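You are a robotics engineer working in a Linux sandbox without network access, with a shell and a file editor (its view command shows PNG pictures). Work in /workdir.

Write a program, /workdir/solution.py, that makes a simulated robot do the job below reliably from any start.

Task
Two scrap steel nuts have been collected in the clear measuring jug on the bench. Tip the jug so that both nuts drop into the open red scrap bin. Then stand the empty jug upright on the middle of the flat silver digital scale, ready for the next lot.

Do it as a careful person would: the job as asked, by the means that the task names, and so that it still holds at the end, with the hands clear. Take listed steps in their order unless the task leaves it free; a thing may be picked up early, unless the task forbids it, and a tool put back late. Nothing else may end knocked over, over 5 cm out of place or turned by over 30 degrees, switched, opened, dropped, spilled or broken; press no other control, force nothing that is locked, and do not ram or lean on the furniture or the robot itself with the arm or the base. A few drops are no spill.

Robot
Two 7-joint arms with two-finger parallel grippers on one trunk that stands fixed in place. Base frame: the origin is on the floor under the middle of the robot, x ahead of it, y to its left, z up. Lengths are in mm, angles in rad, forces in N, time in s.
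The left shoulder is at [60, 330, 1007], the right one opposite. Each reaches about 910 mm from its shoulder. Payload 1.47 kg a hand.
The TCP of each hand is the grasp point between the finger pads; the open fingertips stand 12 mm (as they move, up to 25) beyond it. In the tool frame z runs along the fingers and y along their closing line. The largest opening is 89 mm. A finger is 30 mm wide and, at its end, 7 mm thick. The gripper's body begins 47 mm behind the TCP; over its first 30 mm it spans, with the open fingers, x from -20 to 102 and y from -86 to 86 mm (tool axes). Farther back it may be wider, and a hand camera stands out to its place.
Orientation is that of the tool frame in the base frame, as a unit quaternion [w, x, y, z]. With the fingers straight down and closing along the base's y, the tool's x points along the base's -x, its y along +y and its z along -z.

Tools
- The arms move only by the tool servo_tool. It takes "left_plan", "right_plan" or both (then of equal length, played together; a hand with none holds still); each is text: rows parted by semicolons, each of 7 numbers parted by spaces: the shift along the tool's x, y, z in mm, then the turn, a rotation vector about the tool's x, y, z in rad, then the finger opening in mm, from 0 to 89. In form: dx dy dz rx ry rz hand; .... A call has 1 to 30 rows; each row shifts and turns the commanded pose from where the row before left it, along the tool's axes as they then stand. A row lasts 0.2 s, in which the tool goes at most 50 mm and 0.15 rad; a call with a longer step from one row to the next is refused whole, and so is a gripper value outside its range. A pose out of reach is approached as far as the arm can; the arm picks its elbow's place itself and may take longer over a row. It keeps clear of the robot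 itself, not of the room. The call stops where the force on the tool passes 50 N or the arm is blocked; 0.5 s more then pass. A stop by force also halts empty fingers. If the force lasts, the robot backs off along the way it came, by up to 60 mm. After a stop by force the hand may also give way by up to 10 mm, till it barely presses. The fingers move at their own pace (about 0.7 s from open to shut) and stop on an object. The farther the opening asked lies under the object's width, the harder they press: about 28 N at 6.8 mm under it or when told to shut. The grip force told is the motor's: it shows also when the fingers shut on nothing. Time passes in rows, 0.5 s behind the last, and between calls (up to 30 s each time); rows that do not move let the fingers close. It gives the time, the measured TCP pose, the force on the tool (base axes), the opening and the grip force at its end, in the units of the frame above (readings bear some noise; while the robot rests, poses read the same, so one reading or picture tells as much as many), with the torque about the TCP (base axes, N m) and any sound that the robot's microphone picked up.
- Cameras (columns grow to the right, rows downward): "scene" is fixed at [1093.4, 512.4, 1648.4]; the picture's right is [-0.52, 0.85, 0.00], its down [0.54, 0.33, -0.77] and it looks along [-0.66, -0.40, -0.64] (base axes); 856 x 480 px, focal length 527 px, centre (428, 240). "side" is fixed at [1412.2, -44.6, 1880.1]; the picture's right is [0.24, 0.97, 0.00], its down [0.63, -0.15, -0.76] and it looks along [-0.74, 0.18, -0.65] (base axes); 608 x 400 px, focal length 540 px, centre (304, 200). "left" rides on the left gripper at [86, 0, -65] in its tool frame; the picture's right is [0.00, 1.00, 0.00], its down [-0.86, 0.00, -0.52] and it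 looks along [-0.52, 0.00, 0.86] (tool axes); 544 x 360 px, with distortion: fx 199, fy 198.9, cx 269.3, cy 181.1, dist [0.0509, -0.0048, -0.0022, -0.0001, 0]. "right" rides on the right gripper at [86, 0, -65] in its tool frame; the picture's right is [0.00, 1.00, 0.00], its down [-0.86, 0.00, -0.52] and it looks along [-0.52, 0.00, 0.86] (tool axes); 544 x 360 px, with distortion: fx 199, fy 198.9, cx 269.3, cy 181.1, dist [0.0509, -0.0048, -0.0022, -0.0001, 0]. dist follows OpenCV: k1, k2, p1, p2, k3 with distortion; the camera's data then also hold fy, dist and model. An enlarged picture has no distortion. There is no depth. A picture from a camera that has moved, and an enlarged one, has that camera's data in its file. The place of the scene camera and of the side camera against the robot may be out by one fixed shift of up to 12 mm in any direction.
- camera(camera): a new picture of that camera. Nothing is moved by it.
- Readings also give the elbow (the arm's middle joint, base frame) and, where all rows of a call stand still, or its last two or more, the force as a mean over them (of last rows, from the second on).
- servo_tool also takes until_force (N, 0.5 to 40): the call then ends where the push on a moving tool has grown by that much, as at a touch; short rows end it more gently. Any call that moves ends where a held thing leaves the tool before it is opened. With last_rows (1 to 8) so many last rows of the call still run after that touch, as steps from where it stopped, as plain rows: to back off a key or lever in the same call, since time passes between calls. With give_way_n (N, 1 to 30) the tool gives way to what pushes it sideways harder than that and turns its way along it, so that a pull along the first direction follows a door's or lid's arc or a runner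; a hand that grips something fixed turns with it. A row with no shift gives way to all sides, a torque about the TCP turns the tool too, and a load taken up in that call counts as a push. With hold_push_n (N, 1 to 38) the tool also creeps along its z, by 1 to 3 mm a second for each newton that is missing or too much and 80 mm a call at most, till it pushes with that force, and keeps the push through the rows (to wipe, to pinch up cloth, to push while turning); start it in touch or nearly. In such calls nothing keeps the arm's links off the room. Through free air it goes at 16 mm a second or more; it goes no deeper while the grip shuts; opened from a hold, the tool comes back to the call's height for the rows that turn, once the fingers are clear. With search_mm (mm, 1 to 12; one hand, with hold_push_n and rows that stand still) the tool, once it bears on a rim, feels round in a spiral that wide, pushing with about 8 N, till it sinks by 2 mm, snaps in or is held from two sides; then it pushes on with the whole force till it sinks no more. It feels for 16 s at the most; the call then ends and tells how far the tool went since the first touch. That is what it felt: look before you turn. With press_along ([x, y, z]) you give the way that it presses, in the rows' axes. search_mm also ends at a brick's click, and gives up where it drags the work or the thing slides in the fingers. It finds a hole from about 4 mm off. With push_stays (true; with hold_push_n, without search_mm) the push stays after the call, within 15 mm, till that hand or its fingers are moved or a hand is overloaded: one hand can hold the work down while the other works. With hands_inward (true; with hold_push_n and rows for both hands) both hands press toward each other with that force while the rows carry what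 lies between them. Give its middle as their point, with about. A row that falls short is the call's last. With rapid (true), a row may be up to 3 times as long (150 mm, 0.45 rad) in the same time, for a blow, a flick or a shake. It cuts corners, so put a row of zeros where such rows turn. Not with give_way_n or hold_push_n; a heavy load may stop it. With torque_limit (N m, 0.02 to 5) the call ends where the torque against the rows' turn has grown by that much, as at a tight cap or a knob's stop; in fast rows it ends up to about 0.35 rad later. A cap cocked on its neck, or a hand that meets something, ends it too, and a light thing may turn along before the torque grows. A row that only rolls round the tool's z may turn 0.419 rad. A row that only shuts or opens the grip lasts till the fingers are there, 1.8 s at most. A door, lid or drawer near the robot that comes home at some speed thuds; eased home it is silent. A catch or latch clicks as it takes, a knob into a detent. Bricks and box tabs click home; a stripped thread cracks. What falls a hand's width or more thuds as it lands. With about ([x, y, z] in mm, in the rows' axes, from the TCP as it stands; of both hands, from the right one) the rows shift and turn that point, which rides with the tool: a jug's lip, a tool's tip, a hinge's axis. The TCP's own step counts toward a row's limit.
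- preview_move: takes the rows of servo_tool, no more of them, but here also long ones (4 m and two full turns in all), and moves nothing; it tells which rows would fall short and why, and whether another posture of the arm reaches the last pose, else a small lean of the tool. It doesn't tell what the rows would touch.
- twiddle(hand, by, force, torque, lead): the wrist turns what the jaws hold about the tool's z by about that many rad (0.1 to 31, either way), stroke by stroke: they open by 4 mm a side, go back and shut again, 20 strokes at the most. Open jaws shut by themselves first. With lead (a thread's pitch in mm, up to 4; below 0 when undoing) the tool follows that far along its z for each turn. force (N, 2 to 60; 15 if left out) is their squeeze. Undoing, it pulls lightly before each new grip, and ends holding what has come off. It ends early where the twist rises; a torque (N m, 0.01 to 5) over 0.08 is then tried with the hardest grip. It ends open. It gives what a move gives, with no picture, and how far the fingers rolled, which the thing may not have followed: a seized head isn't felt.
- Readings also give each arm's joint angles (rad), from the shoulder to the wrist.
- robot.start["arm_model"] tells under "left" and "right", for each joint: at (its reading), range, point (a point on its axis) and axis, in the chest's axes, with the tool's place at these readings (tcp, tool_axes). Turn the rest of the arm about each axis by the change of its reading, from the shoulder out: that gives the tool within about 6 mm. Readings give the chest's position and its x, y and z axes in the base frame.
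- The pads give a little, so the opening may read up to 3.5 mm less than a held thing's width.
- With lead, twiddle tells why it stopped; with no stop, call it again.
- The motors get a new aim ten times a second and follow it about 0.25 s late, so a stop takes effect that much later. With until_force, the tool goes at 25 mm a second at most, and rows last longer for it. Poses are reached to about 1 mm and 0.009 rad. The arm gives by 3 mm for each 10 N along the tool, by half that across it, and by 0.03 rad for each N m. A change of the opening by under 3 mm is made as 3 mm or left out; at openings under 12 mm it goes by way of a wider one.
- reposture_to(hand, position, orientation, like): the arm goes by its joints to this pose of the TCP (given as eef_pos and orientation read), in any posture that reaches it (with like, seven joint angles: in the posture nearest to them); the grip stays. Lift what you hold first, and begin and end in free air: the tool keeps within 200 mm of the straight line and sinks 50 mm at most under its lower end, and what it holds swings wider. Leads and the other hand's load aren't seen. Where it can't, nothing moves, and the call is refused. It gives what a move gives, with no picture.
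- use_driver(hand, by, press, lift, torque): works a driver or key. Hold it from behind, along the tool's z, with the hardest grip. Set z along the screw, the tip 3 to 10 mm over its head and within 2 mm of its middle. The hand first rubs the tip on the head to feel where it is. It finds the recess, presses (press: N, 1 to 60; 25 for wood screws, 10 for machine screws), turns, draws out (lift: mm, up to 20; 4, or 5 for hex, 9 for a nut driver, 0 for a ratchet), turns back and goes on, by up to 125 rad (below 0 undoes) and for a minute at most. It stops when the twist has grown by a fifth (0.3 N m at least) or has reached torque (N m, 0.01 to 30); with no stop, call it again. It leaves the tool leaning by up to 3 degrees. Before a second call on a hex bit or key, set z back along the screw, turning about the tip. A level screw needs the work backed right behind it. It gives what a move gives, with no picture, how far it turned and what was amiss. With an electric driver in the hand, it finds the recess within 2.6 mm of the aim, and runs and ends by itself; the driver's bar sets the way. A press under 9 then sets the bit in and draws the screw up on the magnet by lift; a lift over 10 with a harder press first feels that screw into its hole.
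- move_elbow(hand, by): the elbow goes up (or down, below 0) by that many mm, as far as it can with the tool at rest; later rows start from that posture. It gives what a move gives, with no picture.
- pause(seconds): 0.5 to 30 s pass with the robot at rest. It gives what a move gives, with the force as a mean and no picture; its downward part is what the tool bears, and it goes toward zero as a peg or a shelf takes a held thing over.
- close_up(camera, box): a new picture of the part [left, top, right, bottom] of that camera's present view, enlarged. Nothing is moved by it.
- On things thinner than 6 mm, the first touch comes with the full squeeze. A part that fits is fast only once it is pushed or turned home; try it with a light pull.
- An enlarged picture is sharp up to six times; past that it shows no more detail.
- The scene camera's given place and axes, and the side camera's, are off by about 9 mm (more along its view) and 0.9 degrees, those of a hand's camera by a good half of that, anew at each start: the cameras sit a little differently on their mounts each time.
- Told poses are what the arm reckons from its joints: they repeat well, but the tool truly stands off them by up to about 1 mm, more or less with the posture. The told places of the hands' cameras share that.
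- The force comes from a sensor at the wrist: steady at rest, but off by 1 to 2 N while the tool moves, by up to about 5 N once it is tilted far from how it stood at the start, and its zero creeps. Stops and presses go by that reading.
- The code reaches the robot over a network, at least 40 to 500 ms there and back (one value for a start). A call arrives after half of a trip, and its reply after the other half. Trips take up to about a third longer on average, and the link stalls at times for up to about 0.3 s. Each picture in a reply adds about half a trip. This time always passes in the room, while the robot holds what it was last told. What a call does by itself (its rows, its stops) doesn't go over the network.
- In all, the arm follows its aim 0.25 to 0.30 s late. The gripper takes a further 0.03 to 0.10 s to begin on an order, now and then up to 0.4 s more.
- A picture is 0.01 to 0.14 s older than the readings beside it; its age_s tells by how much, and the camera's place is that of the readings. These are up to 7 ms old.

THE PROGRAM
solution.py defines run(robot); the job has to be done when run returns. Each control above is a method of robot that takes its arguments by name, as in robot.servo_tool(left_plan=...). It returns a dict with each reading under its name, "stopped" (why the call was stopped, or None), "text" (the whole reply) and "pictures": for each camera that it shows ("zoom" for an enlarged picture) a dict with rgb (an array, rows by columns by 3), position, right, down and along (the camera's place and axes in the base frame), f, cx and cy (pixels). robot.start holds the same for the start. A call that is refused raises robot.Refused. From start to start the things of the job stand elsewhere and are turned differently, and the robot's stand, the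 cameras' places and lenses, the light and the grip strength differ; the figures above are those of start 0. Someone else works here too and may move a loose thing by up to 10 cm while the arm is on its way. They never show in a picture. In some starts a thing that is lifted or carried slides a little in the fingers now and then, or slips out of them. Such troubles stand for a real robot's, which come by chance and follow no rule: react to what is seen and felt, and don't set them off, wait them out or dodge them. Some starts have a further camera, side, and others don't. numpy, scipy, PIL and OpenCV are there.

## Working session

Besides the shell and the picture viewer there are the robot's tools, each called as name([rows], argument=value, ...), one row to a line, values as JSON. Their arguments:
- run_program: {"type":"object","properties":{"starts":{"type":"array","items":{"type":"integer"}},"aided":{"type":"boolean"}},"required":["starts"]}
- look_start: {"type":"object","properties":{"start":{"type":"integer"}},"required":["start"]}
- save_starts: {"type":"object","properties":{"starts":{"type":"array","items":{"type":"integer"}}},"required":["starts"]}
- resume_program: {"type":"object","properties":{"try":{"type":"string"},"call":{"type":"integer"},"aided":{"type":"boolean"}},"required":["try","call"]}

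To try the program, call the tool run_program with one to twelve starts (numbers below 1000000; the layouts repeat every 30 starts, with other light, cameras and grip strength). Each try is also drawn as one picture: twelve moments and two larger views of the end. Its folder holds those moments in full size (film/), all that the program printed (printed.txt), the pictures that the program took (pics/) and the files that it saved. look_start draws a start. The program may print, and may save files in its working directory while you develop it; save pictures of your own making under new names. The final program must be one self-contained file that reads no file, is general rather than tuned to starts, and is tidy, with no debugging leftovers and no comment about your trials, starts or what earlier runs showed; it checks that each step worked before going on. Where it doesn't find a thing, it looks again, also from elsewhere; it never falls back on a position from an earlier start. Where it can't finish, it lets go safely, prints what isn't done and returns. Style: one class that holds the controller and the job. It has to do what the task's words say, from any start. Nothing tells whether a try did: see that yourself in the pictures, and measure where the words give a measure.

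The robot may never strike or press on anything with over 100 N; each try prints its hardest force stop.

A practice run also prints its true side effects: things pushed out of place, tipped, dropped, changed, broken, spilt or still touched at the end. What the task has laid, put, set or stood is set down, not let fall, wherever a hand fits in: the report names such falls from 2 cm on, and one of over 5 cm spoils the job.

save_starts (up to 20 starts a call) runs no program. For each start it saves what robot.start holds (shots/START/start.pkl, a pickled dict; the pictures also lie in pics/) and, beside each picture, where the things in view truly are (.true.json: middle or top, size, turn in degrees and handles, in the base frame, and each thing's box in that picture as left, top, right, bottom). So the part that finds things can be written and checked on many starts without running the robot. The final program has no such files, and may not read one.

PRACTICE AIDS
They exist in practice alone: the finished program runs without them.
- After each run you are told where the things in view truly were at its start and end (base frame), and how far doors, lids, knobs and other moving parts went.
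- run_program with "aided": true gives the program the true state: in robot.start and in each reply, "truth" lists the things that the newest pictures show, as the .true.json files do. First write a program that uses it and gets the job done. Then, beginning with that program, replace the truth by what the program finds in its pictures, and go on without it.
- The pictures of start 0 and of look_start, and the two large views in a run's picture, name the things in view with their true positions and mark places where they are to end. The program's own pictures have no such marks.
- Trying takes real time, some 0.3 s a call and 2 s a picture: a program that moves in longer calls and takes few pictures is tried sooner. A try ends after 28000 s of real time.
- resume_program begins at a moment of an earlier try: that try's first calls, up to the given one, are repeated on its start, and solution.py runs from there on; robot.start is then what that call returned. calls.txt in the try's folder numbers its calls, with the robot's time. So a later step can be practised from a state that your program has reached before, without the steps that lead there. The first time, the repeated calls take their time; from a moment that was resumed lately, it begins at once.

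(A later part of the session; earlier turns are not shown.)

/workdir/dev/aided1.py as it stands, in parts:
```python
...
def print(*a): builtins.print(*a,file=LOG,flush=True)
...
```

```bash
cd /workdir; cat > /tmp/m.py <<'E'
import numpy as np
# start, jug x y turn, pan x y, bin start x y, bin end x y turn, nut1, nut2
D='''175 653 -130 -144 658 -118 627 110 627 110 77 571 120 685 79
176 647 -214 -141 658 -211 721 -26 722 -24 96 634 -65 768 -18
177 649 -23 -129 658 -16 721 209 720 209 91 665 205 625 232
178 650 28 -127 658 43 615 260 615 260 88 557 303 655 292
179 647 -83 -134 658 -76 768 133 771 134 107 844 185 764 166
180 648 -4 -130 658 1 735 187 735 187 -91 789 160 774 225
181 699 -68 -130 708 -57 683 157 683 157 93 723 196 591 170
182 646 -213 -143 658 -205 724 43 724 44 -89 682 36 715 88
183 648 2 -129 658 11 680 265 680 264 -88 699 316 628 272
184 647 -18 -130 658 -3 700 197 700 198 -90 738 218 742 147
185 645 -243 -143 658 -237 722 -13 723 -12 74 752 0 654 -17
186 780 -136 154 793 -145 704 99 705 98 -49 702 15 741 120
187 652 35 -125 658 46 663 246 664 250 -94 685 235 633 195
188 645 -42 -132 658 -32 695 181 695 181 -70 758 146 750 193
189 646 -129 -135 658 -122 636 90 637 91 72 736 83 700 72
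190 648 13 -127 658 25 722 237 723 237 -98 755 276 711 184
191 651 -126 -137 658 -117 672 115 671 115 77 646 172 738 56
192 648 -223 -138 658 -217 674 -4 676 -5 -103 585 -15 767 -41
193 651 -72 -123 658 -61 605 149 608 149 91 670 205 602 183
194 695 -164 -137 708 -156 711 68 711 68 105 675 101 764 33
195 703 26 -115 708 42 750 242 753 244 -90 748 298 831 296
196 696 -182 -141 708 -171 812 50 813 51 -113 771 123 817 101
197 743 -217 -137 750 -210 685 7 685 7 -113 744 -60 745 -38
198 649 -80 -135 658 -72 753 155 753 156 -88 688 112 728 152
199 702 -93 -126 708 -87 725 86 725 85 90 647 87 741 63
200 651 -224 -145 658 -211 700 -11 701 -11 -90 788 -52 735 -34
201 705 -2 -124 708 12 722 254 723 255 -100 726 287 813 281
202 651 -63 -133 658 -53 694 188 694 189 83 691 132 749 234
203 648 -17 -127 658 -5 759 205 760 205 -100 804 253 823 164
204 736 -176 -126 747 -160 675 76 675 77 105 607 33 720 130'''
off=[];mv=[];ins=[]
for l in D.split('\n'):
    v=np.array(l.split(),float); t=np.radians(v[3])
    off.append(np.hypot(*(v[1:3]-15*np.array([np.cos(t),np.sin(t)])-v[4:6]))); mv.append(np.hypot(*(v[8:10]-v[6:8])))
    b=np.radians(v[10]-90); R=np.array([[np.cos(b),np.sin(b)],[-np.sin(b),np.cos(b)]])
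    ins.append(all(np.all(np.abs(R@(n-v[8:10]))<[112,69]) for n in (v[11:13],v[13:15])))
print('jug axis off pan middle',np.round(off,1),'max',max(off)); print('bin moved max',max(mv)); print('both nuts inside',sum(ins),'of',len(ins))
E
python3 /tmp/m.py; cmp solution.py runs/049_start204/solution.py && echo same; grep -nE "open\(|pickle|truth|#" solution.py | cut -c1-150
```

```text
jug axis off pan middle [7.8 6.5 4.7 3.2 3.8 6.5 0.8 1.  2.7 3.8 3.2 2.5 2.9 3.2 3.9 1.  4.2 4.2
 2.  3.  2.8 1.6 5.1 3.1 6.8 6.9 5.6 3.4 1.  4.4] max 7.813114617005616
bin moved max 4.123105625617661
both nuts inside 30 of 30
same
16:# Geometry
92:# The things. A shape is a list of (kind of contrast, weight, traced curves) in the thing's own frame.
98:# The jug: origin at the middle of its foot, x from the handle to the spout.
110:# The scale: origin at the middle of its pan, x away from the display.
120:# The bin: origin at the middle of its floor, x toward its low front.
131:# A thing counts as seen from its least score on where it is expected, and from its sure score on anywhere.
136:MOUNT_STIFFNESS = np.array([[0.3], [0.3], [0.15]])  # a camera is likelier to be off along the tool than across it
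139:# Vision
334:# The job
338:WRIST = np.array([0.0, 76.0, -246.0])  # of the left arm with its elbow out, in the tool frame
340:# Stations of the left hand as (x, y, z, yaw, pitch); the right hand's are their mirror images.
342:WATCH = (320, 420, 1330, -0.6, 0.5)  # from here the free hand keeps the bin and the scale in view
343:# Joint angles that choose a posture; those with the elbow up or out are for a level hand straight ahead of
344:# its shoulder. An elbow that is up leans outward, so that it can later swing out to that side.
350:# The hand comes from beside the jug and puts one finger between the handle and the wall. It goes in askew
351:# and with its fingers wide, then squares up with them narrow, which keeps its knuckles off the wall.
355:CREEP = 3.0  # the shutting fingers take the handle along by this much
356:HAND_ROOM = 115.0  # between the hand's axis and the bin
357:UPRIGHT_Z, POUR_Z = BENCH_Z + BIN_HEIGHT + 45.0, BENCH_Z + BIN_HEIGHT + 22.0  # of the jug's lowest point
358:CARRY_Z = UPRIGHT_Z + HANDLE_POINT[2]  # of the hand
359:CLEAR_Z = BENCH_Z + 330.0  # of the hand, where the arm may change its posture
360:BRINK = np.radians(80)  # tipped this far, the jug still holds the nuts
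362:CENTRED = 10.0  # how far the jug may stand from the middle of the pan
372:        self.side = 1  # 1 where the hand comes from the jug's left, -1 from its right
374:        self.camera_shift = {hand: np.zeros(3) for hand in SIDES}  # in the tool's axes
376:        self.scale_seen_with = np.eye(3)  # the tool's rotation when the scale was measured
378:        self.hooked = False  # whether a finger may be inside the handle
379:        self.held = None  # the jug's pose in the tool frame while it is in the hand
380:        self.emptied = self.placed = False  # what has been done
381:        self.nuts_in_bin = self.on_scale = False  # what has been seen to hold
402:    # Moving
451:            self.reading = self.robot.pause(seconds=0.5)  # the hand sways with the elbow and has to settle
569:    # Looking
638:    # The steps
```

View /workdir/runs/049_start196/film.png

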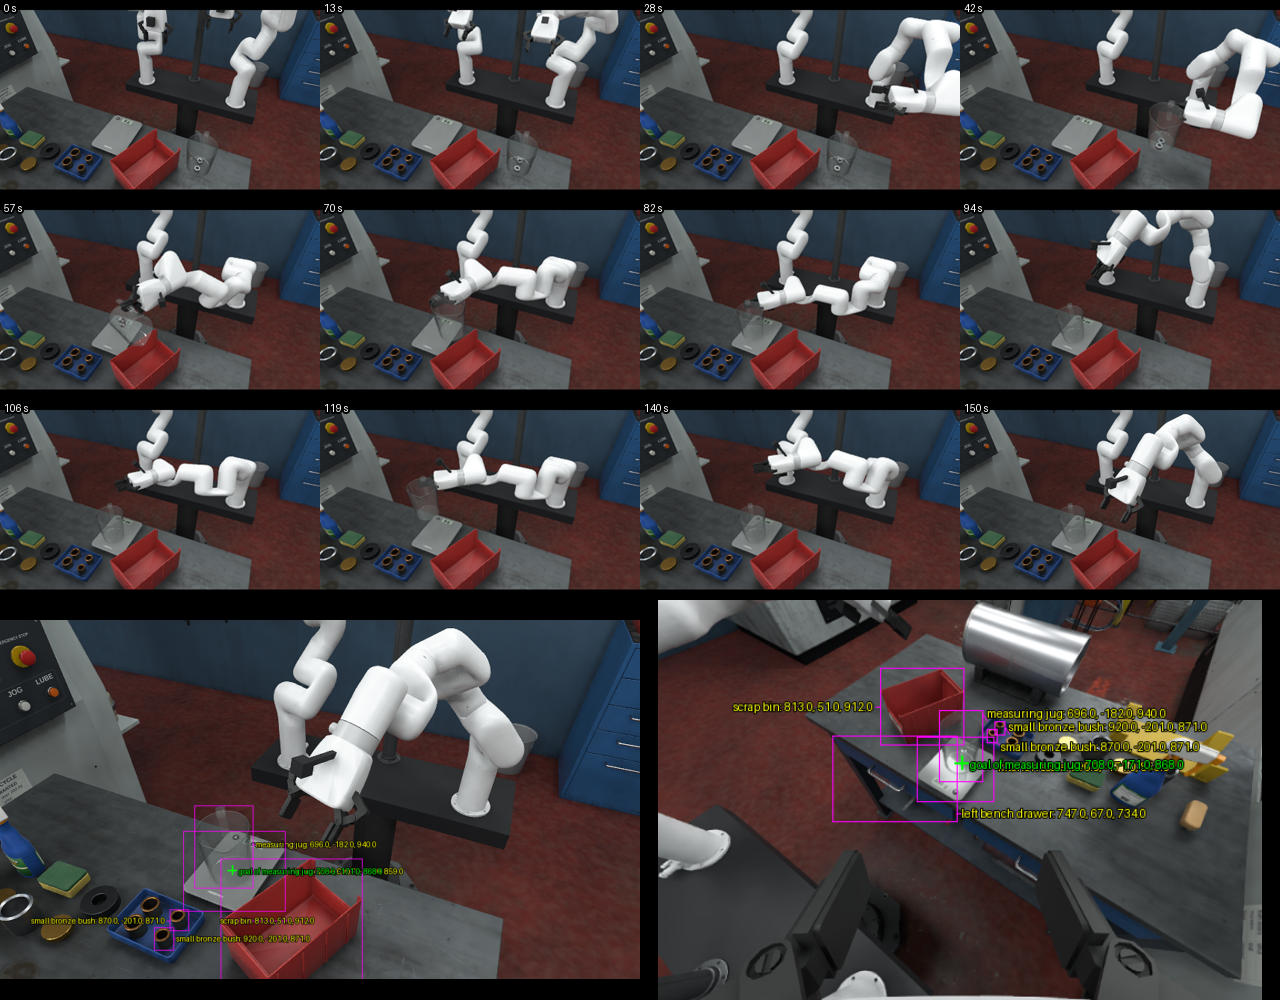

